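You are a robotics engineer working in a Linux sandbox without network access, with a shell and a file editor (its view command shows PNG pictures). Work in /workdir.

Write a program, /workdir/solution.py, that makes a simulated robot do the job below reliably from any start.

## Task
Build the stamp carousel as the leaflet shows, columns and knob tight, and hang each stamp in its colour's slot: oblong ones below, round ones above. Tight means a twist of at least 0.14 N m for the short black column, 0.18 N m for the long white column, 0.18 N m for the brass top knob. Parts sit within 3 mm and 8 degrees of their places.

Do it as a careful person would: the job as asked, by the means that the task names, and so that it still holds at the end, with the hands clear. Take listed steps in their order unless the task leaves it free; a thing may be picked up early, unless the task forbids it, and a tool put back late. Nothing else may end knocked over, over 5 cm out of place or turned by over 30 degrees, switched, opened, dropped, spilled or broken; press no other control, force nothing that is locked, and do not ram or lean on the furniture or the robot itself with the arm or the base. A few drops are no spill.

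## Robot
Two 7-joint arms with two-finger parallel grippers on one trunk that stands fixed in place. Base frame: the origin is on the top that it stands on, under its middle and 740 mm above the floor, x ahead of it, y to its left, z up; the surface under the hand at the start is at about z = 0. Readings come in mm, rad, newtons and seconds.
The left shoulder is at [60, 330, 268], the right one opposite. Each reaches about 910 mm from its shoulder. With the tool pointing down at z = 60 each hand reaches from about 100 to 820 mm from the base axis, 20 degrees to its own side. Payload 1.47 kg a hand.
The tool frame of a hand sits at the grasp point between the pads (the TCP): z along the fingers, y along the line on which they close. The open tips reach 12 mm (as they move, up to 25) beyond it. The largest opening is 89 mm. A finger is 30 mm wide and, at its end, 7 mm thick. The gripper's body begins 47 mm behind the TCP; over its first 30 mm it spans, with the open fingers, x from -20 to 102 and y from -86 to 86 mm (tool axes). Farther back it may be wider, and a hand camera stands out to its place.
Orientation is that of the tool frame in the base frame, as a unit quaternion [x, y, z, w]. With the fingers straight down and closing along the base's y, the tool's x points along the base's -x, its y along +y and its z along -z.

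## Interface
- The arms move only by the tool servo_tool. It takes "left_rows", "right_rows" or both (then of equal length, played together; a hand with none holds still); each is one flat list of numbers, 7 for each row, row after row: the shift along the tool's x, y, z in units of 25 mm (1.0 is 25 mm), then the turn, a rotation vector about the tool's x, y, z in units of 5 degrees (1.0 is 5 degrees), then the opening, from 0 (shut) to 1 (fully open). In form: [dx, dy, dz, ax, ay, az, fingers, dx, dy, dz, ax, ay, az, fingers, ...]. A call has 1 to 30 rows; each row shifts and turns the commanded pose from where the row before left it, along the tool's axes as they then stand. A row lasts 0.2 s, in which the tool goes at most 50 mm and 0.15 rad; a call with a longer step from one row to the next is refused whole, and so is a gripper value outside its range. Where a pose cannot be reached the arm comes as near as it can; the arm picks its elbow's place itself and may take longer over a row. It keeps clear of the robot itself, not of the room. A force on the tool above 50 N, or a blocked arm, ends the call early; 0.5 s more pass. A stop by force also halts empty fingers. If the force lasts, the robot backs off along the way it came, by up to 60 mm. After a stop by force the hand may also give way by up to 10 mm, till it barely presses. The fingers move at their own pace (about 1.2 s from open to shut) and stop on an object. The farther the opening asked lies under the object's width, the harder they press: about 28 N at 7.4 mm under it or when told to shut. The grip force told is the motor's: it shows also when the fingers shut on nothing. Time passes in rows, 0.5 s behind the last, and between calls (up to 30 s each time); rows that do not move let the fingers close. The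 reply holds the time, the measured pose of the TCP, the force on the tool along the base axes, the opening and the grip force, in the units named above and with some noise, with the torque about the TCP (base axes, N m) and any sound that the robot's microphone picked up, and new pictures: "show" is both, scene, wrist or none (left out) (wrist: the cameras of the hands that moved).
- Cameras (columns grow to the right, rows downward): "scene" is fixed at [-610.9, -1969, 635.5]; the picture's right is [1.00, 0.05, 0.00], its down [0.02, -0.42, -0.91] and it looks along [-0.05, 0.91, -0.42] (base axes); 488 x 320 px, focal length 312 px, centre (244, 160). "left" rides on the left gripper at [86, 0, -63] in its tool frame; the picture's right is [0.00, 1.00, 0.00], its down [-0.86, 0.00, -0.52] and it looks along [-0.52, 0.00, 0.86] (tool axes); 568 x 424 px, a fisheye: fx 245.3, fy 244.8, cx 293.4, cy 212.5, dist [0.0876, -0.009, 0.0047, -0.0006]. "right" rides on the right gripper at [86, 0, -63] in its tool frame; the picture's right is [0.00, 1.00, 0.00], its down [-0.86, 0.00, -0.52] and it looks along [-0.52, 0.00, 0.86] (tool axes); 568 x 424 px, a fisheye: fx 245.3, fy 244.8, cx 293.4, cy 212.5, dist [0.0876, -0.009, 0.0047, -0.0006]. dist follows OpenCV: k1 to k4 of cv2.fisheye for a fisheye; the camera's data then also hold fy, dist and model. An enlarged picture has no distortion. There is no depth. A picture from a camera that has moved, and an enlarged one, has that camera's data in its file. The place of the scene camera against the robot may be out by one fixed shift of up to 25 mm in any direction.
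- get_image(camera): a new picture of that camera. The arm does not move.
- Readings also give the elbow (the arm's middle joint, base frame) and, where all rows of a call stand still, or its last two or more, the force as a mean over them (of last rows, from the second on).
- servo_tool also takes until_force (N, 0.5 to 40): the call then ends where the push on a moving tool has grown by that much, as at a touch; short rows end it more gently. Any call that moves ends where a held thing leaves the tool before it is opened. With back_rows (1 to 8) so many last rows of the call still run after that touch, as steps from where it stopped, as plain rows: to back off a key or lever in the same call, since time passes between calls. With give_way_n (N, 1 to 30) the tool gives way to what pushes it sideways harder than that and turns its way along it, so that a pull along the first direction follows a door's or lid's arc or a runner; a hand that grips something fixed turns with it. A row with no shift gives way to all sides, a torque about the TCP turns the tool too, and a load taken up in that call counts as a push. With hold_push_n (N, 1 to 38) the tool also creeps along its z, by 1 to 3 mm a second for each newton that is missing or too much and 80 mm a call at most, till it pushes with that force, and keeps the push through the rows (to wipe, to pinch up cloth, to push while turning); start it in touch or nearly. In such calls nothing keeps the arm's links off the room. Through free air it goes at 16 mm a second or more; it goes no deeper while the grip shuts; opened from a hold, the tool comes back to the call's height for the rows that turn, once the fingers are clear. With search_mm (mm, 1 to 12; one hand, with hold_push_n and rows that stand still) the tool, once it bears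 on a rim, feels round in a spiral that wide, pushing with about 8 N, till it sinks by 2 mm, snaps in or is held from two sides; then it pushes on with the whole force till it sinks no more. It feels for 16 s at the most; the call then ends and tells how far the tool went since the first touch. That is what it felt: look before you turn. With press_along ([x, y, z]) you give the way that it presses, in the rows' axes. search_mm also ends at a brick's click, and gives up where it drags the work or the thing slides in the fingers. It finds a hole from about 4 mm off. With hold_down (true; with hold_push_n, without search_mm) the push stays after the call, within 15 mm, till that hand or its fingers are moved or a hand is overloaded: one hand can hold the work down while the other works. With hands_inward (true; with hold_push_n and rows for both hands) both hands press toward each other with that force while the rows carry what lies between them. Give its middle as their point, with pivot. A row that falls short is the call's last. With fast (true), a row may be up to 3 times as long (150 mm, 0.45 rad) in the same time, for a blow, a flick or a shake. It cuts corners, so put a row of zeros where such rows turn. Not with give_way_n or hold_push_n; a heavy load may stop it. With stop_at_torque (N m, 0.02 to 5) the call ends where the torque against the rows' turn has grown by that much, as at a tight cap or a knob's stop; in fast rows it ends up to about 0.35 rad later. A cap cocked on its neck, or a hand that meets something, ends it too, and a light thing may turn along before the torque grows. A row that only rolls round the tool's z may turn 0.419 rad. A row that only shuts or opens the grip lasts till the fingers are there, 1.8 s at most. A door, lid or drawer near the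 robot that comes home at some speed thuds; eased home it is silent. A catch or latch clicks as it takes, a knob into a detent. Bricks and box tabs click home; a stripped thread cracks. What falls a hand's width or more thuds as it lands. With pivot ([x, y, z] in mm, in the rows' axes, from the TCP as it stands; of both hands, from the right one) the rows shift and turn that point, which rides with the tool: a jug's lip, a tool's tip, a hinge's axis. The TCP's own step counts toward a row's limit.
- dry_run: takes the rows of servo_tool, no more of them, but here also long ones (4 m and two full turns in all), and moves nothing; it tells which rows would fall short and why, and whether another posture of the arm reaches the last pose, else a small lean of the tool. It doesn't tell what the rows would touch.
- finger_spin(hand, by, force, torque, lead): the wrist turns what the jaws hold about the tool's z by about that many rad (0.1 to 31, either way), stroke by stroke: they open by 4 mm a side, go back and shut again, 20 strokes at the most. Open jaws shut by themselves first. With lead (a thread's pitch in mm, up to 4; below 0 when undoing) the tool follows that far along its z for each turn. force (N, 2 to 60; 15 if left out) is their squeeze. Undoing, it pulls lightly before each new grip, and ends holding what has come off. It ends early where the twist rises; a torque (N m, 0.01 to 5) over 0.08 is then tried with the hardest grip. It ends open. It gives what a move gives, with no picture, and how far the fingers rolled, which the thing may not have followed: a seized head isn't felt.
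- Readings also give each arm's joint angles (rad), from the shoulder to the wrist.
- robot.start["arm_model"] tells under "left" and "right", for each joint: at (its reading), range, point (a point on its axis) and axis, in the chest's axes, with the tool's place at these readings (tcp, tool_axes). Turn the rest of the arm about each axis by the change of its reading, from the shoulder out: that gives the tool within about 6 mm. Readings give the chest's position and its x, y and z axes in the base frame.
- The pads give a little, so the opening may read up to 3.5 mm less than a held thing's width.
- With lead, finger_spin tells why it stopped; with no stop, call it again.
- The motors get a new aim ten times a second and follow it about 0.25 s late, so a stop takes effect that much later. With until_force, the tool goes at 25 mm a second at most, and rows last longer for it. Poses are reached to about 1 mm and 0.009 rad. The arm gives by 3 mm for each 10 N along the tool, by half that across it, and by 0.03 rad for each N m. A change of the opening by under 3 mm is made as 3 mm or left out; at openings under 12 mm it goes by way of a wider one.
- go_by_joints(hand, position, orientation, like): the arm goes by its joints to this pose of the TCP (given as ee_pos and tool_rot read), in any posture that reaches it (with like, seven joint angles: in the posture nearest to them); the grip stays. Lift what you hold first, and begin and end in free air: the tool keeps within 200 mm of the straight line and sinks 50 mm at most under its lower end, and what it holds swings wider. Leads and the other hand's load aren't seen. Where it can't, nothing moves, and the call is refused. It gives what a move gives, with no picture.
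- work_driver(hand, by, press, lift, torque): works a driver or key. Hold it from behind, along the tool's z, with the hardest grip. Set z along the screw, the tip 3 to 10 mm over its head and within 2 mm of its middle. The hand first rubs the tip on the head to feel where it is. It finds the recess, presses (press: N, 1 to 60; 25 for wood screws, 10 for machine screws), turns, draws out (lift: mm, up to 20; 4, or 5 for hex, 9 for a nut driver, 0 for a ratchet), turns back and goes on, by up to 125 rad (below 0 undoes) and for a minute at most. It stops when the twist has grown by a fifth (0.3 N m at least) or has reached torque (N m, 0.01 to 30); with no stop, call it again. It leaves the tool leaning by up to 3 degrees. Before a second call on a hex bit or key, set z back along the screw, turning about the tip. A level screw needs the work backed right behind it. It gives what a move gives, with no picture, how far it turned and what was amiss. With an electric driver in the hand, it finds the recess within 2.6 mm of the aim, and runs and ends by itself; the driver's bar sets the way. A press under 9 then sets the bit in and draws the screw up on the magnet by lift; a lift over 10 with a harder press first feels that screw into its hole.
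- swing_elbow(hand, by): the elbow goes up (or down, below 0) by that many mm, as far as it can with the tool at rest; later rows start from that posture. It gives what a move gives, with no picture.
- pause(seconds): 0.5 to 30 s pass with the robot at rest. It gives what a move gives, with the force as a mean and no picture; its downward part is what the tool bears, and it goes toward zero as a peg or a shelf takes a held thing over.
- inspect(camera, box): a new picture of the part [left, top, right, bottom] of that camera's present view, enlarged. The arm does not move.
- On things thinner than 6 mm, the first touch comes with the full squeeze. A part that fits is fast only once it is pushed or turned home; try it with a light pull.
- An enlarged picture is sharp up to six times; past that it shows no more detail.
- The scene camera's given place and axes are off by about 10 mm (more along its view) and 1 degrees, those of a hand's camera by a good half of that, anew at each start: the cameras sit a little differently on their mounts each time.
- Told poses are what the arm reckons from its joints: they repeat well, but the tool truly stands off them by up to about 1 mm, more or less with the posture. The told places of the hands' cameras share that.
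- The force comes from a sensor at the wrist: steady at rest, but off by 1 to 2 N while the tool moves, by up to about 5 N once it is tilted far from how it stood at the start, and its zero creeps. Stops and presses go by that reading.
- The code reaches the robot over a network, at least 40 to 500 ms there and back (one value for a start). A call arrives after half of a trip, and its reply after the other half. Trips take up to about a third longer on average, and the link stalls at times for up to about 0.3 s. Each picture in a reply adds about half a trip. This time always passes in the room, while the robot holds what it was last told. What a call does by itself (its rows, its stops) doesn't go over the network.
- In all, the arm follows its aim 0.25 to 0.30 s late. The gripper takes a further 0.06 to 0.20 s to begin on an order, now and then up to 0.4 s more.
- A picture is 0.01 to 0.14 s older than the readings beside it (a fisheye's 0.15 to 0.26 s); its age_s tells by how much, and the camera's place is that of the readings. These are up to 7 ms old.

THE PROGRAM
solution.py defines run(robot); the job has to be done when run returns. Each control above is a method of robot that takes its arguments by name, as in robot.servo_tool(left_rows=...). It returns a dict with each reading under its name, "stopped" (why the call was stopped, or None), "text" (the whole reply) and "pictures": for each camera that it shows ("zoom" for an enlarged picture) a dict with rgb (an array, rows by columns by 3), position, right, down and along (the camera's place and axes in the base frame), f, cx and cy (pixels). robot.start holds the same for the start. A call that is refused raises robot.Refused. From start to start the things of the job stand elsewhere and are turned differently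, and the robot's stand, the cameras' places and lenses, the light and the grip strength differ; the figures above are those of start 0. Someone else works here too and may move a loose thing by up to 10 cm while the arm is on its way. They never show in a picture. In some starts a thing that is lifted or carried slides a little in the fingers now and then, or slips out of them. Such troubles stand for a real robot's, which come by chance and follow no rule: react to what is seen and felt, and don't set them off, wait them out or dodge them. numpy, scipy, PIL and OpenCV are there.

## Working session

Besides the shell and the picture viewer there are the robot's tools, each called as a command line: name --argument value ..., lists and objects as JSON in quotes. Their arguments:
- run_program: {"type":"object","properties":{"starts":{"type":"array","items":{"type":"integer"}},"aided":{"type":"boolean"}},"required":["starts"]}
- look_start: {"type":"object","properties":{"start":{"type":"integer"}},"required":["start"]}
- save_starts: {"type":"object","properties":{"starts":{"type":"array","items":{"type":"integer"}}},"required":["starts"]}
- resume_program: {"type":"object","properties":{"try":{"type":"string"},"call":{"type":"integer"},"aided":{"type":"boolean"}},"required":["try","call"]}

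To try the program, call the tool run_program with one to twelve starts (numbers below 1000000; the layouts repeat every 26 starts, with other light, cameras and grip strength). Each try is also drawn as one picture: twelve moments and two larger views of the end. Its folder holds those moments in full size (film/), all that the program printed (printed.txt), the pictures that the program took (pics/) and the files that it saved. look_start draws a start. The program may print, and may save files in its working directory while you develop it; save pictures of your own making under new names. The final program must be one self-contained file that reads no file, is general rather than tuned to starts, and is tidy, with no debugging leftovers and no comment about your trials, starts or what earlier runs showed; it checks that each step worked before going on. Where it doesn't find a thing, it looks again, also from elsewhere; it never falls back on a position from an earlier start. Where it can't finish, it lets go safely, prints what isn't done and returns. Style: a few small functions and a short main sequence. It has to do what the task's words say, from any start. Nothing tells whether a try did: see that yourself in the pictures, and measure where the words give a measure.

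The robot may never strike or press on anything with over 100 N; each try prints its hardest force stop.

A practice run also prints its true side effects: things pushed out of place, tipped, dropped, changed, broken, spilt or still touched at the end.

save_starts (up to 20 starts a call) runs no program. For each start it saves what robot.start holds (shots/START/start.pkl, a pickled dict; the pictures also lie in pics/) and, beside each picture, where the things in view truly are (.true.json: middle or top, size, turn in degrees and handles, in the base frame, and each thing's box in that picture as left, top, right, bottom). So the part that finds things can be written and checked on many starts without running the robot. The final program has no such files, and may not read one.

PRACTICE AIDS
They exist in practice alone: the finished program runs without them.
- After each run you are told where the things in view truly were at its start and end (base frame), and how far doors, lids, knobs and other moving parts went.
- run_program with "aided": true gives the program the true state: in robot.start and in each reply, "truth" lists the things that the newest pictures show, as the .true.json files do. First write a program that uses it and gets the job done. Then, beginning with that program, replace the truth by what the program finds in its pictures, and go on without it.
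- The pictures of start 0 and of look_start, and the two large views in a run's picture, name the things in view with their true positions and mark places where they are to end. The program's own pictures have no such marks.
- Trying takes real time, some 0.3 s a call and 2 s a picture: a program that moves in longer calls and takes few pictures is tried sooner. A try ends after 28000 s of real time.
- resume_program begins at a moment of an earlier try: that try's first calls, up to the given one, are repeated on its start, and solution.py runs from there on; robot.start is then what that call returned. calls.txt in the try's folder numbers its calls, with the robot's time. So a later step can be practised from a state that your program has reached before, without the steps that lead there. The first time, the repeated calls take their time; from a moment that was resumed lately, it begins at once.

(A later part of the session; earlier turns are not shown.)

```bash
cd /workdir; cat src/50*
```

```text
# ---------------------------------------------------------------- finding things

SURE, LIKELY, SEEN = 0.5, 0.35, 0.3  # shares of a thing's outline that the pictures bear out
SLOT_PLAY = 2.4  # how far short of its slot's end a stamp may hang
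# How far a pose may be out, in mm along and rad round three axes.
ROUGHLY = np.array([20, 20, 12, 0, 0, 0])
ON_TABLE = np.array([6, 6, 0, 0, 0, 0.3])
ANYHOW = np.array([6, 6, 6, 0.2, 0.2, 0.2])
IN_HAND = np.array([2, 0.15, 2, 0.005, 0.075, 0.04])
IN_SLOT = np.array([4, 1.5, 0.5, 0, 0, 0.2])
ON_STUD = np.array([2, 2, 0, 0, 0, 0.08])
ON_THREAD = np.array([0.7, 0.7, 3, 0.01, 0.01, 0])
MOUNT_SPREAD = np.array([6, 6, 8, 0.012, 0.012, 0.012])


def base_in(cell, view):
    """The base's pose in a view of an uncorrected camera, with the quality of that find."""
    best, screens = (0, None), cell.screens(cell.base)
    for _, guess in guesses(view, BASE, BASE.main, Pose(), screens):
        pose, quality = fit([view], cell.base, guess, screens, ROUGHLY, reaches=(14, 10, 6, 3))
        around = view.project(pose @ (90 * circle(24)))
        quality *= (view.has(around, 'table') & view.framed(around)).mean()
        best = best_of([best, (quality, pose)])
    return best


def find_base(cell):
    """Folds the arms up, which is safe in an unknown room, and rolls the hands till one of them sees the base."""
    senses = [np.sign(hand.q[6]) for hand in cell.hands]
    for roll, (hand, sense) in product((2.5, 1.25, 0, -1.25, -2.5), zip(cell.hands, senses)):
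        facing = bearing(hand.pose.p - hand.arm.shoulder)
        if hand.side > 0:
            facing = max(facing, 0.1)  # keeps the elbow off the left wall
        hand.travel(hand.arm.folded(facing, sense * roll, lean=0.7))
        quality, pose = base_in(cell, hand.look())
        if quality > 0.4:
            cell.middle = pose.p * [1, 1, 0]
            cell.base.pose = Pose(cell.middle)
            return
    raise Trouble('the base is nowhere to be seen')


def choose_rest(cell, hand):
    """The folded posture that is swung clear of the carousel and of the other arm without passing a narrow spot."""
    postures = [hand.arm.folded(hand.side * angle) for angle in np.linspace(-0.5, 0.6, 12)]
    room = [min(35, hand.gap(q, cell.solids(), hand_balls(60), hand.other.berth())) for q in postures]
    roomy = np.flatnonzero(np.array(room) == max(room))
    choices = postures[roomy[0]:next(k + 1 for k in roomy if k + 1 not in roomy)]
    above_base = ball_row(cell.middle + 100 * Z, cell.middle + 520 * Z, 0, 9)
    hand.rest = max(reversed(choices), key=lambda q: min(175, ball_gap(hand.arm.links(q), above_base)))


def tour(cell, hand, stops):
    """Takes a picture at each stop, from the first of its poses that can be reached."""
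    views = []
    for poses in stops:
        for pose in poses:
            q = hand.reach([pose], cell.solids(), hand.end_balls(), 25)
            if q is not None and cell.on_table(pose.p[None]):
                with suppress(NoWay):
                    hand.travel(q, pose)
                    views.append(hand.look())
                    break
    return views


def overview(hand, shift=0.0):
    """Stops from which a hand sees its side of the table, looking this way and that along an arc."""
    foot, arc = hand.arm.shoulder * [1, 1, 0], [(1.3, -1), (0.35, -1), (-0.45, -1), (-0.95, 1), (-0.25, 1), (0.7, 1)]
    return [[Pose(foot + radius * heading(hand.side * (angle + shift)) + 300 * Z,
                  down(hand.side * (angle + shift + way * np.pi / 2))) for radius in (360, 300, 240)]
            for angle, way in arc]


def round_about(hand, point, heights):
    """Stops from which a hand sees a point from all sides."""
    away = bearing(point - hand.arm.shoulder)
    return [[Pose(point * [1, 1, 0] + shift * heading(away) + (height + abs(shift) / 3) * Z,
                  down(away + hand.side * (k + 0.5 - len(heights) / 2) * 2 * np.pi / len(heights)))
             for shift in (0, 50, -50, 110, -110, -200)] for k, height in enumerate(heights)]


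def round_carousel(cell):
    """Stops from which a hand sees the carousel from the side, past its fingers, and the table under it."""
    return [[Pose(cell.base.pose.p + radius * heading(angle) + height * Z, down(angle + aside))
             for radius, height in ((220, 115), (170, 115), (170, 170)) for aside in (0.9, -0.9, 0)]
            for angle in np.radians(range(30, 360, 60))]


def calibrate(cell, hand, views):
    """Corrects a hand's camera by where it sees the base from many sides; returns the base's place by this arm."""
    screens, state = cell.screens(cell.base), np.zeros(8)
    finds = [(view, *base_in(cell, view)) for view in views]
    finds = [(view, pose) for view, quality, pose in finds if quality > 0.3 and apart(pose.p, cell.base.pose.p) < 45]
    if len(finds) < 3:
        raise Trouble(f'the {hand.name} camera does not see the base')

    def misses(x):
        hand.mount = x[:6] * MOUNT_SPREAD
        pose = cell.base.pose + [*x[6:], 0]
        return np.concatenate([trace.merit * trace.misses(pose) for trace in traces] + [0.5 * x[:6]])

    for reach in (3, 2, 1.5):
        traces = [Trace(view, cell.base, pose, screens, reach) for view, pose in finds]
        state = least_squares(misses, state, loss='cauchy', f_scale=0.2 * reach, diff_step=1e-4).x
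        misses(state)
        finds = [(view, cell.base.pose + [*state[6:], 0]) for view, _ in finds]
    return finds[0][1]


def find_leaflet(cell, views):
    """The middle of the leaflet's lower edge: where its rim has white paper inside and something else outside."""
    rim = np.array([(0, y, 0) for y in range(-200, 201, 50)] + list(product([0], (-210, 210), range(20, 150, 25))))
    inward = np.where(rim[:, 2:] > 0, -np.sign(rim[:, 1:2]) * Y, Z)
    feet, scores = cell.middle + np.mgrid[170:260:3, -200:201:3, 0:1].reshape(3, -1).T, 0
    for view, side in product(views, (1, -1)):
        pixels = view.project(feet[:, None] + (rim + 6 * side * inward) @ LEAFLET_LEAN.T)
        scores = scores + side * (view.has(pixels, 'white') & view.framed(pixels)).sum(1)
    return feet[np.argmax(scores)] if scores.max() > 30 else None


def showing(views, thing, pose, screens):
    """The views that show a thing in that pose, the nearest first."""
    probes = pose @ np.vstack([part.probes for part in thing.kind.parts])
    views = [view for view in views if view.shows(probes, screens).mean() > 0.55]
    return sorted(views, key=lambda view: np.linalg.norm(view.eye - pose.p))[:4]


def colour_score(views, thing, pose, screens=None):
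    """How well the views bear out a thing's colours. On the table, white has to end at a white thing's outline."""
    body, scores = thing.kind.parts[0], [likeness(view, thing.kind, pose.p, pose.R, screens) for view in views]
    for k, view in enumerate(views if body.colour == 'white' and pose.p[2] < 50 else ()):
        _, pixels, normals = view.outline(pose @ body.corners)
        around = pixels + 5 * normals
        scores[k] *= min(1, 1.2 - (view.has(around, 'grey') & view.framed(around)).mean())
    return np.mean(scores or 0)


def settle(views, thing, guess, screens, level=True):
    """Refines a guess at a thing at rest; returns how well the views bear it out, and the pose."""
    views, freedom = showing(views, thing, guess, screens), (ON_TABLE, np.eye(3)) if level else (ANYHOW, guess.R)
    if len(views) < (1 if level else 2):
        return 0, guess
    pose, quality = fit(views, thing, guess, screens, *freedom, reaches=(9, 5, 3, 1.5))
    return quality * colour_score(views, thing, pose, screens), pose


def spun(thing, pose, angle):
    return turned_about(pose, pose @ thing.kind.main.middle, angle)


def best_of(finds):
    return max(finds, key=lambda find: find[0])


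def candidates(views, thing, rest, screens):
    """The likeliest poses of a thing that rests that way, each with its rating."""
    seeds = sorted([(np.linalg.norm(view.eye - pose.p) / 2000 - score, pose)
                    for view, cue in product(views, thing.kind.cues)
                    for score, pose in guesses(view, thing.kind, cue, rest, screens)], key=lambda seed: seed[0])
    distinct = []
    for _, pose in seeds:
        if not any(apart(other.p, pose.p) < 12 and other.axis @ pose.axis > 0.9 for other in distinct):
            distinct.append(pose)
    scores, finds = [colour_score(showing(views, thing, pose, screens), thing, pose) for pose in distinct[:60]], []
    for k in np.argsort(scores)[::-1][:12]:
        if scores[k] > 0.45 and (len(finds) < 4 or max(rating for rating, _ in finds) < SURE):
            finds.append(settle(views, thing, distinct[k], screens))
    finds += [settle(views, thing, spun(thing, pose, np.pi), screens)
              for rating, pose in finds if rating > 0.25 and pose.axis[2] < 0.9]
    if finds and 0.2 < best_of(finds)[0] < 0.62:
        pose = best_of(finds)[1]
        nearby = [pose + 7 * way for way in circle(6)] + [spun(thing, pose, angle) for angle in (0.3, -0.3)]
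        finds += [settle(views, thing, guess, screens) for guess in nearby]
    return finds


def on_plates(cell, views, kind, screens):
    """Guesses, by its edges, at a thing that has landed flat on a plate of the carousel or on its rim."""
    grid, middle = np.mgrid[-120:121:5, -120:121:5, 0:1].reshape(3, -1).T, kind.height / 2 * Z
    for plate, rest in product(cell.plates(), kind.rests):
        spots = plate.pose @ (grid + plate.kind.parts[1].corners[0] * Z + (rest @ middle) * Z)
        spots = spots[(np.linalg.norm(grid, axis=1) < plate.kind.radius + 25)]
        spots, axes = spots[screens.gap(np.c_[spots, np.full(len(spots), 5)]) > 0], headings(kind, rest)
        origins = spots[:, None] - axes @ middle
        scores = sum(standing_out(view, kind, origins, axes) for view in views)
        for _ in range(3):
            spot, way = np.unravel_index(scores.argmax(), scores.shape)
            yield Pose(origins[spot, way], axes[way])
            scores[np.linalg.norm(spots - spots[spot], axis=1) < 12] = 0


def spots_for(views, part, around, screens):
    """The free points in the space round a spot that the views best agree to have the colour of that part."""
    points = around * [1, 1, 0] + np.mgrid[-140:141:5, -140:141:5, 5:226:5].reshape(3, -1).T
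    hits = np.array([view.has(view.project(points), 'wood' if 'wood' in part.colour else part.colour) for view in views])
    points, hits = points[hits.sum(0) > 1], hits[:, hits.sum(0) > 1]
    votes = sum(view.shows(points, screens) * (2 * hit - 1) for view, hit in zip(views, hits))
    points = points[np.argsort(-votes)[:2000]]
    return points[screens.gap(np.c_[points, np.full(len(points), min(part.half) - 3)]) > 0][:50]


def aslant(views, kind, part, middles, screens):
    """A guess at a thing in any attitude, bred from poses that have that part near one of the middles."""
    axes = np.tile(np.eye(3), (len(middles), 1, 1))
    for shift, spin in (2, 9), (2, 0.7), (2, 0.3), (1, 0.12):
        middles, axes = np.repeat(middles, 30, 0), np.repeat(axes, 30, 0)
        middles, axes = RANDOM.normal(middles, shift), from_rotvec(RANDOM.normal(0, spin, middles.shape)) @ axes
        origins = middles - axes @ part.middle
        centres = (origins[:, None] + kind.balls[:, :3] @ np.swapaxes(axes, 1, 2)).reshape(-1, 3)
        room = np.minimum(screens.gap(np.c_[centres, 0 * centres[:, 0]]), centres[:, 2])
        room = (room.reshape(len(axes), -1) - kind.balls[:, 3]).min(1)
        scores = np.mean([likeness(view, kind, origins, axes, screens, 3) + standing_out(view, kind, origins, axes) / 4
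                          for view in views], 0)
        best = np.argsort(0.01 * (np.abs(room) - 3).clip(0) - scores)[:50]
        middles, axes = middles[best], axes[best]
    return Pose(origins[best[0]], axes[0])


def strays(cell, views, thing, screens):
    """The likeliest poses, each with its rating, of a thing that has fallen onto or against something."""
    kind, base, last, finds = thing.kind, cell.base.pose.p, thing.last_seen.p, []
    for around in [base, last] if apart(base, last) > 130 else [base]:
        near = [view for view in views if apart(view.eye, around) < 320 and view.eye[2] < 350][-14:]
        if len(near) > 2:
            poses = list(on_plates(cell, near, kind, screens)) if around is base else []
            for part in (kind.main, kind.parts[0]) if thing.hangs else (kind.main,) if kind is KNOB else ():
                middles = spots_for(near, part, around, screens)
                poses += [aslant(near, kind, part, middles, screens)] if len(middles) else []
            finds += [settle(near, thing, pose, screens, level) for pose in poses for level in (True, False)]
    return finds


def read_label(views, thing, screens):
    """Turns an oblong stamp's pose half round if the views show its label on the other side."""
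    for view in views if thing.kind.labels else ():
        side = np.sign((view.eye - thing.pose.p) @ thing.pose.R[:, 0])
        face = thing.pose @ np.array([(10 * side, y, z) for y in np.linspace(-13, 13, 9) for z in (5.5, 8, 10.5)])
        pixels = view.project(face)
        size = np.linalg.norm(pixels[12] - pixels[14]) * min(1, np.linalg.norm(pixels[1] - pixels[-2]) / 10)
        if view.shows(face, screens).all() and abs((view.eye - thing.pose.p) @ thing.pose.R[:, 0]) > 30:
            thing.label += side * (0.55 - view.has(pixels, 'wood in any light').mean()) * np.clip(size - 1, 0, 4)
    if thing.label < 0:
        thing.pose, thing.label = thing.pose @ upright([0, 0, 0], np.pi), -thing.label


def read_hole(view, thing):
    """Turns a standing knob's pose over if the view shows that its hole is at the other end."""
    if thing.kind is KNOB and abs(thing.pose.axis[2]) > 0.9:
        top_up = thing.pose.axis[2] > 0
        spots = thing.pose @ (KNOB.height * top_up * Z + np.vstack([circle(6), 3.5 * circle(10)]))
        inner, outer = (view.rgb[view.index(view.project(points))].sum(-1)
                        for points in (spots, spots[:, None] + 6.5 * circle(8)))
        if (inner < 0.6 * outer.min(1)).any() == top_up:
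            thing.pose = thing.pose @ Pose(KNOB.height * Z, turn(Y, np.pi))


def find_label(cell, thing):
    """Looks at an oblong stamp from all sides, to see which of them bears the label."""
    hand = cell.nearest_hands(thing.pose.p)[0]
    hand.other.park()
    read_label(tour(cell, hand, round_about(hand, thing.pose.p, [130] * 4)), thing, cell.screens(thing))
    thing.label = max(thing.label, 1)


def search(cell, views, lowest):
    """Looks for the lost things in the views, giving each place to the thing that suits it best.
    Returns all finds as (rating, thing, pose), the best first."""
    finds, lost = [], cell.lost()
    for thorough in (False, True):
        screens = cell.screens()
        for thing in cell.lost():
            found = [find for rest in thing.kind.rests[:None if thorough else 1]
                     for find in candidates(views, thing, rest, screens)]
            found += strays(cell, views, thing, screens) if thorough and thing.last_seen else []
            finds += [(rating, thing, pose) for rating, pose in found
                      if sum(apart(pose.p, spot) < 20 for spot in thing.not_at) < 2]
        finds.sort(key=lambda find: -find[0] - 0.1 * find[1].kind.rests_as_usual(find[2]))
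        for rating, thing, pose in finds:
            good = rating > (lowest if thorough or thing.kind.is_plate else 0.6)
            if good and not thing.pose and cell.has_room(thing, pose):
                thing.pose, thing.label = pose, 0
    for thing in lost:
        if thing.pose:
            read_label(views, thing, cell.screens(thing))
    return finds


def survey(cell):
    """Finds the base, corrects both cameras by it and finds the loose things."""
    find_base(cell)
    views, places = [], []
    for hand in cell.hands:
        choose_rest(cell, hand)
    for hand in cell.hands:
        hand.other.park()
        own = tour(cell, hand, overview(hand) + round_about(hand, cell.middle, (60, 170, 60, 170)))
        places.append(calibrate(cell, hand, own))
        views += own
    cell.base.pose, cell.middle = places[0], places[0].p
    cell.hands[1].bias = places[1].p - places[0].p
    cell.leaflet = find_leaflet(cell, views)
    search(cell, views, LIKELY)


def locate(cell, thing):
    """Looks for a lost thing: round where it was last, then round the carousel, then all over the table.
    A doubtful find is looked at from close by."""
    near, shift, views, tried = (thing.last_seen or cell.base.pose).p, RANDOM.uniform(-0.25, 0.25), [], []
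    first, second = cell.nearest_hands(near)

    def look_from(hand, stops, lowest):
        hand.other.park()
        views.extend(tour(cell, hand, stops))
        finds = [] if find_on_carousel(cell, views, thing, 0.45) else search(cell, views, lowest)
        return [pose.p for rating, other, pose in finds if other is thing and rating > 0.24 and not thing.pose
                and cell.has_room(thing, pose) and all(apart(pose.p, spot) > 30 for spot in tried)]

    for hand, stops in [(first, round_about(first, near, [max(170, near[2] + 130)] * 4)),
                        (first, round_carousel(cell)), (second, round_carousel(cell)),
                        (first, overview(first, shift)), (second, overview(second, shift))]:
        for spot in look_from(hand, stops, SURE)[:1]:
            tried.append(spot)
            closest = cell.nearest_hands(spot)[0]
            look_from(closest, round_about(closest, spot, [spot[2] + 130] * 4), LIKELY)
        if thing.pose:
            return
    if not find_on_carousel(cell, views, thing):
        thing.sought, thing.not_at = True, []
        raise Trouble(f'the {thing.name} is nowhere to be seen')


def find_carousel(cell):
    """Rises clear of wherever the carousel may now be and measures its base or its discs; returns the views."""
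    plates = cell.plates()
    part, cell.shaken = plates[-1], True
    height = max(thing.pose.p[2] + thing.kind.height for thing in cell.carousel()) + 120
    for hand in cell.hands:
        with suppress(NoWay):
            hand.slide(hand.aim + max(0, height - hand.aim.p[2]) * Z)
    hand = next(hand for hand in cell.nearest_hands(part.pose.p) if not hand.load)
    hand.other.park()
    views = tour(cell, hand, round_about(hand, part.pose.p, [height] * 4))
    screens = cell.screens(*cell.carousel())
    finds = [settle(views, part, part.pose, screens), *candidates(views, part, Pose(part.pose.p * Z), screens)]
    rating, pose = best_of(finds)
    if rating < 0.2:
        if not part.seated:
            lose(part)
        raise Trouble(f'the {part.name} is nowhere to be seen')
    cell.move_carousel(part, pose)
    for disc in plates[1:]:
        pose, quality = fit(views, disc, disc.pose, cell.screens(disc), ON_STUD, reaches=(9, 5, 3, 1.5))
        if quality > SEEN:
            cell.move_carousel(disc, pose, whole=False)
    cell.shaken = False
    return views


# ---------------------------------------------------------------- checking by sight

def missing(cell, views, thing):
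    """Whether the views show the spot where a thing should be, but not its colour."""
    main, screens = thing.kind.main, cell.screens(thing)
    probes = thing.pose @ main.probes
    hits = np.concatenate([view.has(view.project(probes), main.colour)[view.shows(probes, screens)] for view in views])
    return len(hits) > 15 and hits.mean() < 0.2


def lose(thing):
    thing.pose, thing.last_seen, thing.seated = None, thing.pose, False


def review(cell, view):
    """Follows up those loose things that the view shows to have been moved."""
    gone = [thing for thing in cell.loose() if apart(thing.pose.p, view.eye) < 300 and missing(cell, [view], thing)]
    for thing in gone:
        lose(thing)
    if gone:
        search(cell, [view], SURE)
    for thing in gone:
        thing.pose = thing.pose or thing.last_seen


def check_target(cell, view, thing, limit):
    """Corrects the pose of the thing about to be taken, and calls the pick off if it is not as it was."""
    before, screens = thing.pose, cell.screens(thing)
    pose, quality = fit([view], thing, before, screens, ON_TABLE)
    if quality < SEEN and not showing([view], thing, before, screens):
        return
    thing.pose, thing.label = pose, min(thing.label, 0.5)
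    read_label([view], thing, screens)
    read_hole(view, thing)
    if quality < SEEN:
        thing.pose = before
        thing.not_at.append(before.p)
        lose(thing)
        search(cell, [view], SURE)
    if quality < SEEN or apart(thing.pose.p, before.p) > limit or thing.pose.R[:, 0] @ before.R[:, 0] < 0.95:
        raise Trouble(f'the {thing.name} is not where it was')


def check_hold(cell, view, hand):
    """Corrects the hold; that of a small thing only sideways and round its axis, unless it has plainly slid or swung."""
    thing, tool, before, screens = hand.load, hand.pose, hand.pose @ hand.hold, cell.screens(hand.load)
    pads, finds = tool.nudged([0, 0, fingertip(hand.width) - 11]), []
    freedom = IN_HAND * [1, 1, 1, 1, 1, abs(hand.hold.axis[2]) > 0.7]
    for slide, swing in product((0, 6), (0, 0.13, -0.13, 0.27, -0.27, 0.4, -0.4)):
        guess = pads.nudged(slide * Z, swing * Y) @ pads.inverse() @ before
        pose, quality = fit([view], thing, guess, screens, freedom, tool.R, (2.5, 1.5, 1.5))
        unseen = Solids(thing.solids(pose)[:1]).hide(pose @ thing.kind.parts[-1].probes, view.eye).mean()
        finds.append((quality * (1 - slide / 75 - 0.3 * abs(swing)) * (1 - 0.4 * unseen), pose))
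    quality, pose = best_of(finds)
    if quality > SEEN:
        hold, waist, ends = tool.inverse() @ pose, thing.kind.tips / 2 * Z, np.outer([0, thing.kind.height], Z)
        across_view = np.cross(pose @ ends - before @ ends, unit(before @ ends - view.eye))
        plain = thing.kind.is_plate or np.linalg.norm(across_view, axis=1).max() > 2.5
        turned = hand.hold @ upright([0, 0, 0], (before.inverse() @ pose).yaw)
        hand.hold = hold if plain else turned + Y * (hold @ waist - turned @ waist)


def check_carousel(cell, view, part):
    """Has the carousel measured anew if it does not seem to be where it was; the hand hides too much of it here."""
    quality = fit([view], part, part.pose, cell.screens(part), ON_STUD, reaches=(1.5,))[1]
    cell.shaken = cell.doubted = quality < LIKELY and not cell.doubted
    if cell.shaken:
        raise Trouble(f'the {part.name} does not seem to be where it was')


def check_stamp(cell, views, stamp):
    """Notes if a stamp that was hung has since dropped out, crept along its slot or been turned."""
    if missing(cell, views, stamp):
        return lose(stamp)
    place, screens = stamp.place, cell.screens(stamp)
    finds = [fit(views, stamp, upright(place.p, place.yaw + yaw), screens, IN_SLOT, place.R)
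             for yaw in ((0, 0.3, -0.3, 0.65, -0.65, 1, -1, 1.4, -1.4) if stamp.keyed else (0,))]
    pose, quality = max(finds, key=lambda find: find[1] + 0.1 * stamp.faces_right(find[0]))
    if quality > SURE:
        stamp.pose, stamp.label = upright([*pose.p[:2], place.p[2]], pose.yaw), 2
        read_label(views, stamp, screens)
        stamp.seated = (place.inverse() @ pose).p[0] < SLOT_PLAY and stamp.faces_right(stamp.pose)


def find_on_carousel(cell, views, thing, lowest=SEEN):
    """Looks for a thing that was let go at its place, and notes whether it sits right. Tells whether it is there."""
    if not (thing.last_seen and thing.support.seated) or apart(thing.last_seen.p, thing.place.p) > 40:
        return False
    place, freedom = thing.place, IN_SLOT if thing.hangs else ON_THREAD if thing.twist else ON_STUD
    spot = [*(thing.last_seen if thing.hangs else place).p[:2], place.p[2]]
    turns = [upright(spot, thing.last_seen.yaw + bearing(way)) for way in circle(72 if thing.kind.is_plate else 1)]
    tries = {turns[0], max(turns, key=lambda pose: colour_score(views, thing, pose))}
    pose, quality = max([fit(views, thing, guess, cell.screens(thing), freedom, place.R) for guess in tries],
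                        key=lambda find: find[1])
    if quality < lowest:
        return False
    if freedom is ON_STUD:
        cell.move_carousel(cell.base, cell.base.pose + (pose.p - place.p))
    off = thing.place.inverse() @ pose
    home = off.p[0] < SLOT_PLAY and (np.abs(off.p) < [4, 4, 3]).all() if thing.hangs else np.linalg.norm(off.p) < 3
    thing.seated = thing.tight and home and thing.faces_right(pose)
    thing.pose = upright(thing.place.p if thing.seated else pose.p, pose.yaw)
    return True
```

```bash
cd /workdir; cat src/25* src/30*
```

```text
# ---------------------------------------------------------------- seeing

HUES = {  # logs of red over green and of blue over both, against the table's colour; pale and full shades
    'table': [(0, 0), (-0.04, 0.15), (0.02, -0.1)], 'wood': [(0.13, -0.22), (0.22, -0.42)],
    'red': [(0.5, -0.25), (0.95, -0.55)], 'orange': [(0.46, -0.72), (0.58, -1.2)],
    'yellow': [(0.12, -0.75), (0.18, -1.25)], 'green': [(-0.4, -0.06), (-0.75, -0.15)],
    'teal': [(-0.5, 0.35), (-1.05, 0.67)], 'blue': [(-0.17, 0.6), (-0.42, 1.0)],
    'purple': [(0.22, 0.35), (0.43, 0.62)]}
BITS = {name: 1 << k for k, name in enumerate([*HUES, 'black', 'grey', 'white', 'steel', 'not grey'])}
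BITS['paper'], BITS['wood or paper'] = BITS['table'] | BITS['white'], BITS['wood'] | BITS['white']
BITS['wood in any light'] = BITS['wood'] | BITS['yellow'] | BITS['orange']


def hues(rgb):
    red, green, blue = np.moveaxis(np.log(rgb + 0.06), -1, 0)
    return red - green, blue - (red + green) / 2, np.maximum(np.maximum(red, green), blue) - 0.06


def name_colours(rgb):
    """For each pixel, the bits of the colours that it may have; the picture is given in units of the table's colour."""
    warm, cool, light = hues(cv2.GaussianBlur(rgb, (0, 0), 0.7))
    codes = np.array([BITS[name] for name, shades in HUES.items() for _ in shades], np.uint16)
    bits = codes[np.argmin([(warm - a) ** 2 + (cool - b) ** 2 for shades in HUES.values() for a, b in shades], 0)]
    cool = cool - 0.08 * light
    bare = ((np.abs(warm) < 0.05) & (np.abs(cool) < 0.035) & (light > -0.8)).astype(np.float32)
    light = light - cv2.blur(light * bare, (91, 91)) / (cv2.blur(bare, (91, 91)) + 0.05)
    plain = bits == BITS['table']
    bits[plain] = 0
    for name, rule in dict(table=(cool < 0.05) & (light > -0.9), black=(light - 1.5 * cool < -0.66) & (light < -0.35),
                           grey=(cool > 0.075) & (light > -0.7), steel=(cool > 0.04) | (light < -0.5),
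                           white=(light + 7 * cool > 0.36) & (light > -0.35)).items():
        bits[plain & rule] |= BITS[name]
    bits[bits & BITS['grey'] == 0] |= BITS['not grey']
    return bits


class View:
    """A picture of a hand's camera."""

    def __init__(self, hand, picture):
        self.hand, self.picture = hand, picture
        self.told_axes = np.array([picture['right'], picture['down'], picture['along']], float)
        self.focal, self.centre = np.array([[picture['f'], picture['fy']], [picture['cx'], picture['cy']]])
        self.rgb, self.robot = picture['rgb'], Solids(hand.screens())
        pixels = np.mgrid[4:self.rgb.shape[1]:8, 4:self.rgb.shape[0]:8].reshape(2, -1).T
        pixels = pixels[self.shows_table(pixels, hand.cell.screens())]
        if len(pixels) > 60:
            samples = self.rgb[pixels[:, 1], pixels[:, 0]].astype(float)
            samples = samples[samples.max(1) > 0.6 * np.percentile(samples.max(1), 80)]
            warm, cool, _ = hues(samples / 120)
            typical = np.argsort(cool)[len(cool) // 6:len(cool) // 3]
            alike = np.hypot(warm - np.median(warm[typical]), cool - np.median(cool[typical]))
            hand.table_colour = np.median(samples[alike <= max(0.05, alike.min())], 0).astype(np.float32)
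        self.table_colour = hand.table_colour
        self.bits = name_colours(self.rgb / self.table_colour)

    @property
    def eye(self):
        return self.picture['position'] - self.hand.bias + self.hand.mount[:3] @ self.told_axes

    @property
    def axes(self):
        return cv2.Rodrigues(self.hand.mount[3:])[0] @ self.told_axes

    def bend(self, angle):
        (a, b, c, d), square = self.picture['dist'], angle ** 2
        return 1 + square * (a + square * (b + square * (c + square * d)))

    def project(self, points):
        local = (points - self.eye) @ self.axes.T
        off = np.hypot(local[..., :1], local[..., 1:2]) + 1e-9
        angle = np.minimum(np.arctan2(off, local[..., 2:]), 1.7)
        return local[..., :2] * (angle * self.bend(angle) / off) * self.focal + self.centre

    def on_plane(self, pixels, height):
        flat = (pixels - self.centre) / self.focal
        angle = off = np.hypot(flat[:, :1], flat[:, 1:]) + 1e-9
        for _ in range(8):
            angle = off / self.bend(angle)
        rays = np.c_[flat / off * np.sin(angle), np.cos(angle)] @ self.axes
        return self.eye + rays * (height - self.eye[2]) / np.minimum(rays[:, 2:], -1e-3)

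    def framed(self, pixels):
        """Whether pixels lie within the picture and the lens's circle."""
        height, width = self.rgb.shape[:2]
        u, v = pixels[..., 0], pixels[..., 1]
        return ((u > 3) & (u < width - 4) & (v > 3) & (v < height - 4)
                & (np.hypot(u - self.centre[0], v - self.centre[1]) < 0.48 * width))

    def shows(self, points, screens):
        seen = self.framed(self.project(points))
        for solids in (self.robot, screens):
            if seen.any():
                seen[seen] = ~solids.hide(points[seen], self.eye).any(0)
        return seen

    def shows_table(self, pixels, screens):
        points = self.on_plane(pixels, 0.5)
        clear = self.hand.cell.on_table(points)
        clear[clear] = self.shows(points[clear], screens)
        return clear

    def index(self, pixels):
        u, v = np.moveaxis(np.rint(pixels).astype(int), -1, 0)
        return v.clip(0, self.rgb.shape[0] - 1), u.clip(0, self.rgb.shape[1] - 1)

    def has(self, pixels, colour):
        return self.bits[self.index(pixels)] & BITS[colour] > 0

    def outline(self, corners):
        """Points on the outline of a convex body, their pixels and the outward normals there."""
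        middle, eye = corners.mean(0), self.eye
        local = (corners - eye) @ frame(middle - eye, self.axes[1] + 0.01)
        flat = local[:, :2] / np.maximum(local[:, 2:], 1)
        hull = cv2.convexHull(np.float32(1000 * flat), returnPoints=False)[:, 0]
        hull = np.r_[hull, hull[0]]
        run = np.r_[0, np.cumsum(np.linalg.norm(np.diff(self.project(corners[hull]), axis=0), axis=1))]
        count = int(np.clip(run[-1] / 4, 12, 90))
        at = (np.arange(count) + np.array([[0.5], [0.4], [0.6]])) / count * run[-1]
        points = np.stack([np.interp(at, run, corners[hull, k]) for k in range(3)], 2)
        pixels, before, after = self.project(points)
        normals = unit((after - before)[:, ::-1] * [1, -1])
        normals *= np.sign(((pixels - self.project(middle)) * normals).sum(1, keepdims=True))
        return points[0], pixels, normals

    def edges(self, pixels, normals, colour, reach):
        """How far along each normal the edge of that colour lies, and how well it looks the part."""
        steps = np.arange(-2 * reach - 4, 2 * reach + 5) / 2
        lines = np.float32(pixels[:, None] + steps[:, None] * normals[:, None])
        shades = cv2.remap(self.rgb, lines[..., 0], lines[..., 1], cv2.INTER_CUBIC).astype(float)
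        slope = np.linalg.norm(shades[:, 4:] - shades[:, :-4], axis=2)
        match = self.has(lines, colour)
        inside, outside = match[:, :-8] | match[:, 1:-7], ~match[:, 8:]
        before, here, after = slope[:, 1:-3], slope[:, 2:-2], slope[:, 3:-1]
        contrast = here / (shades[:, 4:-4].sum(2) / 3 + 25) * (here >= before) * (here >= after)
        merit = np.sqrt(contrast) * (0.35 + inside) * (0.7 + outside) * np.exp(-0.7 * (steps[4:-4] / reach) ** 2)
        best = np.arange(len(pixels)), merit.argmax(1)
        shift = (before - after)[best] / ((before - 2 * here + after)[best] - 1e-6)
        return (steps[4:-4][best[1]] + shift.clip(-2, 2) / 4,
                (contrast[best] > 0.06) * (0.4 + 0.6 * inside[best]) * (0.6 + 0.4 * outside[best]))


class Trace:
    """The edges that a view shows near the outline of a thing in a supposed pose."""

    def __init__(self, view, thing, pose, screens, reach):
        kind, bodies, found = thing.kind, thing.kind.parts + thing.kind.labels, []
        own = Solids(thing.solids(pose, bodies))
        self.view, self.scale = view, view.picture['f'] / np.linalg.norm(pose @ kind.main.middle - view.eye)
        for index, part in enumerate(bodies + kind.marks + kind.notches):
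            points, pixels, normals = view.outline(pose @ part.corners)
            seen = view.shows(points, screens) & ~own.hide(points, view.eye)[np.arange(len(bodies)) != index].any(0)
            off, merit = view.edges(pixels, normals, part.colour, int(np.clip(reach * self.scale, 2, 14)))
            found.append(np.c_[pose.inverse() @ points, normals, pixels + off[:, None] * normals, merit,
                               np.full(len(off), -1 if part in kind.marks else index)][seen])
        found = np.vstack(found)
        self.points, self.normals, self.pixels = found[:, :3], found[:, 3:5], found[:, 5:7]
        self.merit, self.part = found[:, 7], found[:, 8]

    def misses(self, pose):
        return ((self.view.project(pose @ self.points) - self.pixels) * self.normals).sum(1)

    def agreement(self, pose):
        return self.merit * np.exp(-(self.misses(pose) / (1.1 + 0.7 * self.scale)) ** 2)


def fit(views, thing, pose, screens, freedom, axes=np.eye(3), reaches=(5, 3, 1.5)):
    """Moves a thing's pose, by about the given freedom along and round the axes, till its outline meets the edges.
    Returns the pose and the share of the outline that is borne out."""
    pivot, state = Pose(pose @ thing.kind.main.middle, axes), np.zeros(6)
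    local = pivot.inverse() @ pose
    hidden = thing.kind.labels and all(view.shows(pose @ thing.kind.parts[0].probes, screens).mean() < 0.3 for view in views)
    if thing.kind.turns == 1 or hidden:  # the turn about its own axis does not show
        freedom = freedom * np.r_[1, 1, 1, np.abs(pose.axis @ axes) < 0.7]

    def moved(x):
        return pivot.nudged((x * freedom)[:3], (x * freedom)[3:]) @ local

    for reach in reaches:
        traces = [Trace(view, thing, moved(state), screens, reach) for view in views]
        weight = np.concatenate([trace.merit for trace in traces])
        if weight.sum() < 6:
            return pose, 0.0
        for _ in range(4):
            trials = [np.concatenate([trace.misses(trial) for trace in traces])
                      for trial in map(moved, state + 1e-3 * np.eye(7, 6, -1))]
            slopes = (np.array(trials[1:]) - trials[0]) / 1e-3
            pull = slopes * weight / (1 + (trials[0] / (0.3 * reach + 0.3)) ** 2)
            state = state - np.linalg.solve(pull @ slopes.T + np.eye(6), pull @ trials[0] + state)
    pose = moved(state)
    agreement = np.concatenate([trace.agreement(pose) for trace in traces])
    part = np.concatenate([trace.part for trace in traces])
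    shares = [agreement[part == k].mean() for k in thing.kind.telling if (part == k).sum() > 4]
    return pose, (agreement.mean() + min(shares, default=0)) / 2 * min(1, len(part) / 25)


def likeness(view, kind, origins, axes, screens=None, stride=1):
    """For many poses at once, how much of a thing's inside has the right colour; what is out of sight counts half."""
    score, weight = 0, 0
    for part in kind.parts + kind.marks:
        points = origins[..., None, :] + part.probes[::8 if part in kind.marks else stride] @ np.swapaxes(axes, -1, -2)
        pixels = view.project(points)
        shaded, credit = ('table', 0.7 if kind.faint else 0.4) if part.colour == 'white' else (kind.main.colour, 0.4)
        match = np.maximum(view.has(pixels, part.colour), credit * view.has(pixels, shaded))
        if kind.labels and part is kind.parts[0]:  # a label that faces up has the table's colour in the shade
            match = np.maximum(match, 0.7 * view.has(pixels, 'paper') * (axes[..., 2, :1] > 0.7))
        seen = view.shows(points, screens) if screens else view.framed(pixels)
        share = 0.3 if min(part.half) < 4.5 and part is not kind.main else 1
        score, weight = score + share * np.where(seen, match, 0.5).mean(-1), weight + share
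    return score / weight


def standing_out(view, kind, origins, axes):
    """For many poses at once, how well the sides of a thing's parts stand out from what is behind them."""
    score = 0
    for part, side in product(kind.parts, (1, -1)):
        spine = part.middle + np.outer([-0.7, 0, 0.7], part.half[-1] * Z)
        spine = origins[..., None, :] + spine @ np.swapaxes(axes, -1, -2)
        across = side * unit(np.cross(axes[..., None, :, 2], spine - view.eye))
        inner, outer = (view.project(spine + (part.half[0] + step) * across) for step in (-3.5, 3.5))
        shades = [view.rgb[view.index(pixels)].astype(np.float32) for pixels in (inner, outer)]
        contrast = np.abs(shades[0] - shades[1]).sum(-1) / (shades[0].sum(-1) + 75)
        score = score + (contrast.clip(0, 0.2) * view.has(inner, part.colour)).mean(-1)
    return score


def headings(kind, rest):
    """The axes of a thing that rests that way, for each way that it may face."""
    return np.array([turn(Z, bearing(way)) @ rest.R for way in circle(kind.turns if rest.axis[2] > 0.9 else 24)])


def guesses(view, kind, cue, rest, screens):
    """The likeliest poses, each with its score, for a thing resting that way where the colour of its cue shows."""
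    middle, step = rest @ cue.middle, np.clip(cue.half[0] / 8, 3.5, 7)
    pixels = np.argwhere(view.bits[::2, ::2] & BITS[cue.colour])[:, ::-1] * 2
    spots, first = np.unique(np.rint(view.on_plane(pixels, middle[2])[:, :2] / step) @ [1, 1j], return_index=True)
    spots = np.c_[spots.real * step, spots.imag * step, np.full(len(spots), middle[2])]
    spots = spots[view.shows_table(pixels[first], screens) & (np.linalg.norm(spots - view.eye, axis=1) < 750)]
    if len(spots) == 0:
        return []
    rings = np.multiply.outer([0.65 * cue.half[0], cue.half[0] + 12], circle(8))
    pixels = view.project(spots[:, None, None] + rings)
    inside, outside = np.where(view.framed(pixels), view.has(pixels, cue.colour), 0.6).mean(2).T
    order = np.argsort(outside - 2 * inside)
    order = order[((inside > 0.55) & (outside < 0.7))[order]][:150]
    spots, spill = spots[order], (outside[order, None] - 0.25).clip(0)
    axes = headings(kind, rest)
    origins = spots[:, None] - axes @ cue.middle
    scores, best = likeness(view, kind, origins, axes) - spill / 2, []
    while len(best) < 3 and scores.max(initial=0) > 0.55:
        spot, way = np.unravel_index(scores.argmax(), scores.shape)
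        near = np.linalg.norm(spots - spots[spot], axis=1) < 1.5 * cue.half[0] + 8
        middle = np.average(origins[near, way], 0, np.exp(40 * scores[near, way]))
        best.append((scores[spot, way], Pose(middle, axes[way])))
        scores[near] = 0
    return best


# ---------------------------------------------------------------- the hands

SWEEP = np.array([600, 600, 350, 450, 250, 300, 110])  # mm that a hand may travel for a radian of each joint
BERTH = 13  # the room that the robot asks for round its links
LEEWAY = 18  # extra room between the links and the furniture, as the elbow picks its own place
STILL = np.zeros(3), np.zeros(3)


def shortest_path(costs, free):
    """The cheapest chain of nodes from node 0 to node 1 whose legs are all free, or None."""
    while True:
        path, before = [1], dijkstra(costs, indices=0, return_predecessors=True)[1]
        if before[1] < 0:
            return None
        while path[0]:
            path.insert(0, before[path[0]])
        blocked = next((leg for leg in zip(path, path[1:]) if not free(*leg)), None)
        if blocked is None:
            return path
        costs[blocked] = np.inf


class Hand:
    """One arm with its gripper and camera."""

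    def __init__(self, cell, name):
        self.cell, self.name = cell, name
        self.arm = Kinematics(cell.reply['arm_model'][name], np.array(cell.reply['chest position']))
        self.side = np.sign(self.arm.shoulder[1])
        self.bias = np.zeros(3)  # by which this arm's readings differ from the first one's
        self.mount = np.zeros(6)  # by how much the camera sits shifted and turned
        self.table_colour = np.float32([150, 140, 115])
        self.aim, self.opening = self.pose, self.width
        self.load, self.hold = None, None  # the thing held, and its pose in the tool frame
        self.misfits = 0  # how often the load, held as it is, would not go into its place
        self.rest = None  # the posture in which it waits
        self.goal, self.barred = self.q, []  # the posture last gone to, and those that have led nowhere

    def read(self, what):
        return np.array(self.cell.reply[f'{self.name}_{what}'], float)

    @property
    def pose(self):
        return Pose(self.read('ee_pos') - self.bias, Rotation.from_quat(self.read('tool_rot')).as_matrix())

    @property
    def q(self):
        return self.read('joint angles')

    @property
    def width(self):
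        return float(self.read('grip_width'))

    @property
    def other(self):
        return next(hand for hand in self.cell.hands if hand is not self)

    def end_balls(self):
        balls = hand_balls(round(self.width))
        return np.vstack([balls, placed(self.hold, self.load.kind.balls)]) if self.load else balls

    def balls(self):
        tool, near, far = self.arm.body(self.q)
        return np.vstack([near, far, placed(tool, self.end_balls())])

    def berth(self, q=None, end=None):
        """The balls that the other arm has to keep out of."""
        tool, near, far = self.arm.body(self.q if q is None else q)
        end = placed(tool, self.end_balls() if end is None else end)
        return np.vstack([near + [0, 0, 0, BERTH], far + [0, 0, 0, BERTH + 7], end])

    def screens(self):
        """The parts of the robot that may stand in this hand's pictures, as solids."""
        tool, half, tip = self.pose, self.width / 2, fingertip(self.width)
        gripper = [(tool.nudged([0, side * (half + out), tip - back]), size) for side in (1, -1)
                   for out, back, size in [(4, 5, (16, 4, 6)), (7.5, 30, (16, 7.5, 21)), (23, 62, (18, 19, 14))]]
        gripper.append((tool.nudged([0, 0, -66]), (24, 50, 20)))
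        balls = np.vstack([self.arm.body(self.q)[1], self.other.balls()])
        return gripper + [(Pose(ball[:3]), (ball[3], ball[3])) for ball in balls if 12 < ball[3] > ball[2] - tool.p[2] - 60]

    def look(self):
        self.cell.call('pause', seconds=0.5)
        return View(self, self.cell.call('get_image', camera=self.name)['pictures'][self.name])

    def gap(self, q, solids, end, rival):
        """The room that a posture leaves to the solids, the arm itself and the balls round the other arm."""
        tool, near, far = self.arm.body(q)
        links, end = np.vstack([near[-4:], far]), placed(tool, end)
        return min(solids.gap(np.vstack([links + [0, 0, 0, LEEWAY], end])).min(),
                   ball_gap(np.vstack([links, end]), rival), ball_gap(np.vstack([far[-5:], end]), near) - BERTH)

    def strain(self, q):
        """By how much a posture falls short of the room that the elbow needs in a straight move."""
        elbow = self.arm.body(q)[2][:5]
        return max(0, 8 - self.cell.solids().gap(elbow).min(), 300 * (0.03 - self.arm.slack(q)))

    def reach(self, poses, solids, end, margin, rival=None):
        """A posture at the first pose from which the others can be gone through with that margin, or None."""
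        if any(solids.gap(placed(pose, end)).min() < margin for pose in poses[::-1]):
            return None
        rival = self.other.berth(self.other.rest) if rival is None else rival
        failed = [q for q in self.barred if alike(self.arm.chain(q)[0], poses[0])]
        for first in self.arm.postures(poses[0]) if len(failed) < 2 else ():
            if any(np.abs(first - q).max() < 0.3 for q in failed):
                continue
            q = first
            for pose in poses:
                before, q = q, self.arm.solve(pose, q)
                if (not self.arm.allows(q) or self.arm.slack(q) < min(0.12, 0.02 * margin)
                        or np.abs(q - before).max() > 2 or self.gap(q, solids, end, rival) < margin):
                    break
            else:
                return first
        return None

    def route(self, goal, margin):
        """Postures that lead to the goal by straight moves of the joints, or None; near its ends the margin shrinks."""
        solids, end, rival, start = self.cell.solids(), self.end_balls(), self.other.berth(), self.q
        slack = [min(margin, self.gap(q, solids, end, rival) - 1.5) for q in (start, goal)]
        nodes = []
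        for share in (0, 0.5, 1):
            q = start + share * (goal - start)
            nodes += [q + lift * np.array([0, -1, 0, 0, 0, np.cos(q[4]), 0]) for lift in (0.15, 0.4)]
            tool = self.arm.chain(q)[0]
            facing = bearing(tool.p - self.arm.shoulder)
            nodes += [self.arm.solve(tool + lift * Z, q) for lift in (60, 160)]
            nodes += [self.arm.folded(facing, roll, lean) for roll in {start[6], goal[6], q[6]} for lean in (0.75, 1)]

        def usable(q):
            return (self.arm.allows(q) and self.arm.ahead(q) > 85 and self.arm.chain(q)[0].p[2] > 120
                    and self.gap(q, solids, end, rival) > margin)

        nodes = [start, goal, *filter(usable, nodes)]

        @lru_cache(None)
        def free(i, j):
            count = int(np.abs(nodes[j] - nodes[i]) @ SWEEP / 25) + 3
            way, steps = np.linspace(nodes[i], nodes[j], count), np.arange(count)
            tips = np.array([self.arm.chain(q)[0].p for q in way])
            if tips[:, 2].min() < min(tips[0, 2], tips[-1, 2]) - 35:
                return False
            rise = (steps - count / 6).clip(0)
            first, last = slack[0] if i == 0 else margin, slack[1] if j == 1 else margin
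            need = np.minimum(first + rise, last + rise[::-1]).clip(None, margin)
            return all(self.gap(way[k], solids, end, rival) >= need[k] for k in sorted(steps[1:-1], key=lambda k: k % 5))

        for _ in range(6):
            costs = cdist(nodes, nodes, 'chebyshev') + 0.8
            path = shortest_path(costs, free)
            if path:
                return [nodes[k] for k in path[1:]]
            tries = [nodes[k] + RANDOM.normal(0, [0.3, 0.3, 0.3, 0.3, 0.2, 0.3, 0.8]) for k in (0, 1, -1) * 15]
            nodes += [q for q in tries if usable(q)][:12]
        return None

    def swing(self, q, pose=None, splits=3):
        """Goes straight to a posture, in halves if need be."""
        start, pose = self.q, pose or self.arm.chain(q)[0]
        strays = np.linalg.norm(self.arm.chain((start + q) / 2)[0].p - (self.pose.p + pose.p) / 2) > 120
        reply = None if strays else self.cell.call(
            'go_by_joints', hand=self.name, position=(pose.p + self.bias).tolist(), like=q.tolist(),
            orientation=Rotation.from_matrix(pose.R).as_quat().tolist())
        if reply:
            self.aim = self.pose if reply['stopped'] else pose
            self.feel()
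            if reply['stopped']:
                raise Trouble(reply['stopped'])
            if np.abs(self.q - q).max() > 0.9:
                raise NoWay(f'the {self.name} arm has taken another posture')
        elif splits:
            self.swing((start + q) / 2, None, splits - 1)
            self.swing(q, pose, splits - 1)
        else:
            raise NoWay(f'the {self.name} arm finds no way')

    def travel(self, goal, pose=None):
        """Goes to a posture, and to the pose meant by it, round everything that is known."""
        self.goal = goal
        try:
            route = self.route(goal, 18) or self.route(goal, 9)
            if not route:
                raise NoWay(f'there is no free way for the {self.name} arm')
            for q in route[:-1]:
                self.swing(q)
            self.swing(goal, pose)
        except NoWay:
            self.barred.append(goal)
            raise

    def park(self):
        if np.abs(self.q - self.rest).max() > 0.3:
            self.travel(self.rest)

    def rows(self, rows, **options):
        """Plays rows of (shift in mm, turn in rad) along the tool's axes; tells whether they were cut short."""
        flat = [float(v) for shift, spin in rows
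                for v in (*np.divide(shift, 25), *np.degrees(spin) / 5, min(1, self.opening / FULL_OPENING))]
        reply = self.cell.call('servo_tool', **{self.name + '_rows': flat}, **options)
        for shift, spin in rows:
            self.aim = self.aim.nudged(shift, spin)
        beyond = not reply or 'out of reach' in reply['text']
        if beyond and options:
            self.barred.append(self.goal)
        short = beyond or bool(reply['stopped'])
        if short or options.keys() - {'until_force'}:
            self.aim = self.pose
        self.feel()
        return short

    def slide(self, target, speed=150, **options):
        """Moves the tool on a straight line; tells whether it was stopped on the way."""
        start, q = self.aim, self.arm.solve(target, self.q)
        if q is not None and self.strain(q) > self.strain(self.q) + 0.5:
            raise NoWay(f'there is no room for the {self.name} elbow')
        shift, spin = target.p - start.p, rotvec(start.R.T @ target.R)
        count = int(max(np.linalg.norm(shift) / (0.2 * speed), np.linalg.norm(spin) / 0.1)) + 1
        rows = [((start.R @ from_rotvec(spin * k / count)).T @ shift / count, spin / count) for k in range(count)]
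        return any(self.rows(rows[k:k + 30], **options) for k in range(0, count, 30))

    def withdraw(self, distance):
        """Draws the hand back along its fingers, or else straight up."""
        for target in (self.aim.nudged([0, 0, -distance]), self.aim + distance * Z):
            with suppress(NoWay):
                return self.slide(target)

    def grip(self, opening):
        self.opening = opening
        self.rows([STILL])

    def feel(self):
        """Notices when the load has slipped out of the fingers."""
        if self.load and self.width < 14:
            thing, self.load = self.load, None
            thing.last_seen = self.pose @ self.hold
            raise Trouble(f'the {thing.name} slipped out of the fingers')

    def close_on(self, thing, pose, width, excess=3):
        """Shuts the fingers on a thing, which they centre and square up between them."""
        self.grip(0)
        if not width - 5 < self.width < width + excess:
            raise Trouble(f'the fingers did not close well on the {thing.name}')
        hold, level = self.pose.inverse() @ pose, thing.kind.tips * Z
        self.load = thing
        squared = Pose(hold @ level * [1, 0, 1], frame(hold.axis * [1, 0, 1], hold.R[:, 0])).nudged(-level)
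        self.hold = squared if abs(hold.axis[1]) < 0.7 else hold
        thing.pose, thing.last_seen, self.misfits = None, pose, 0

    def give_up_load(self):
        thing, self.load = self.load, None
        thing.pose = thing.last_seen = self.pose @ self.hold
```

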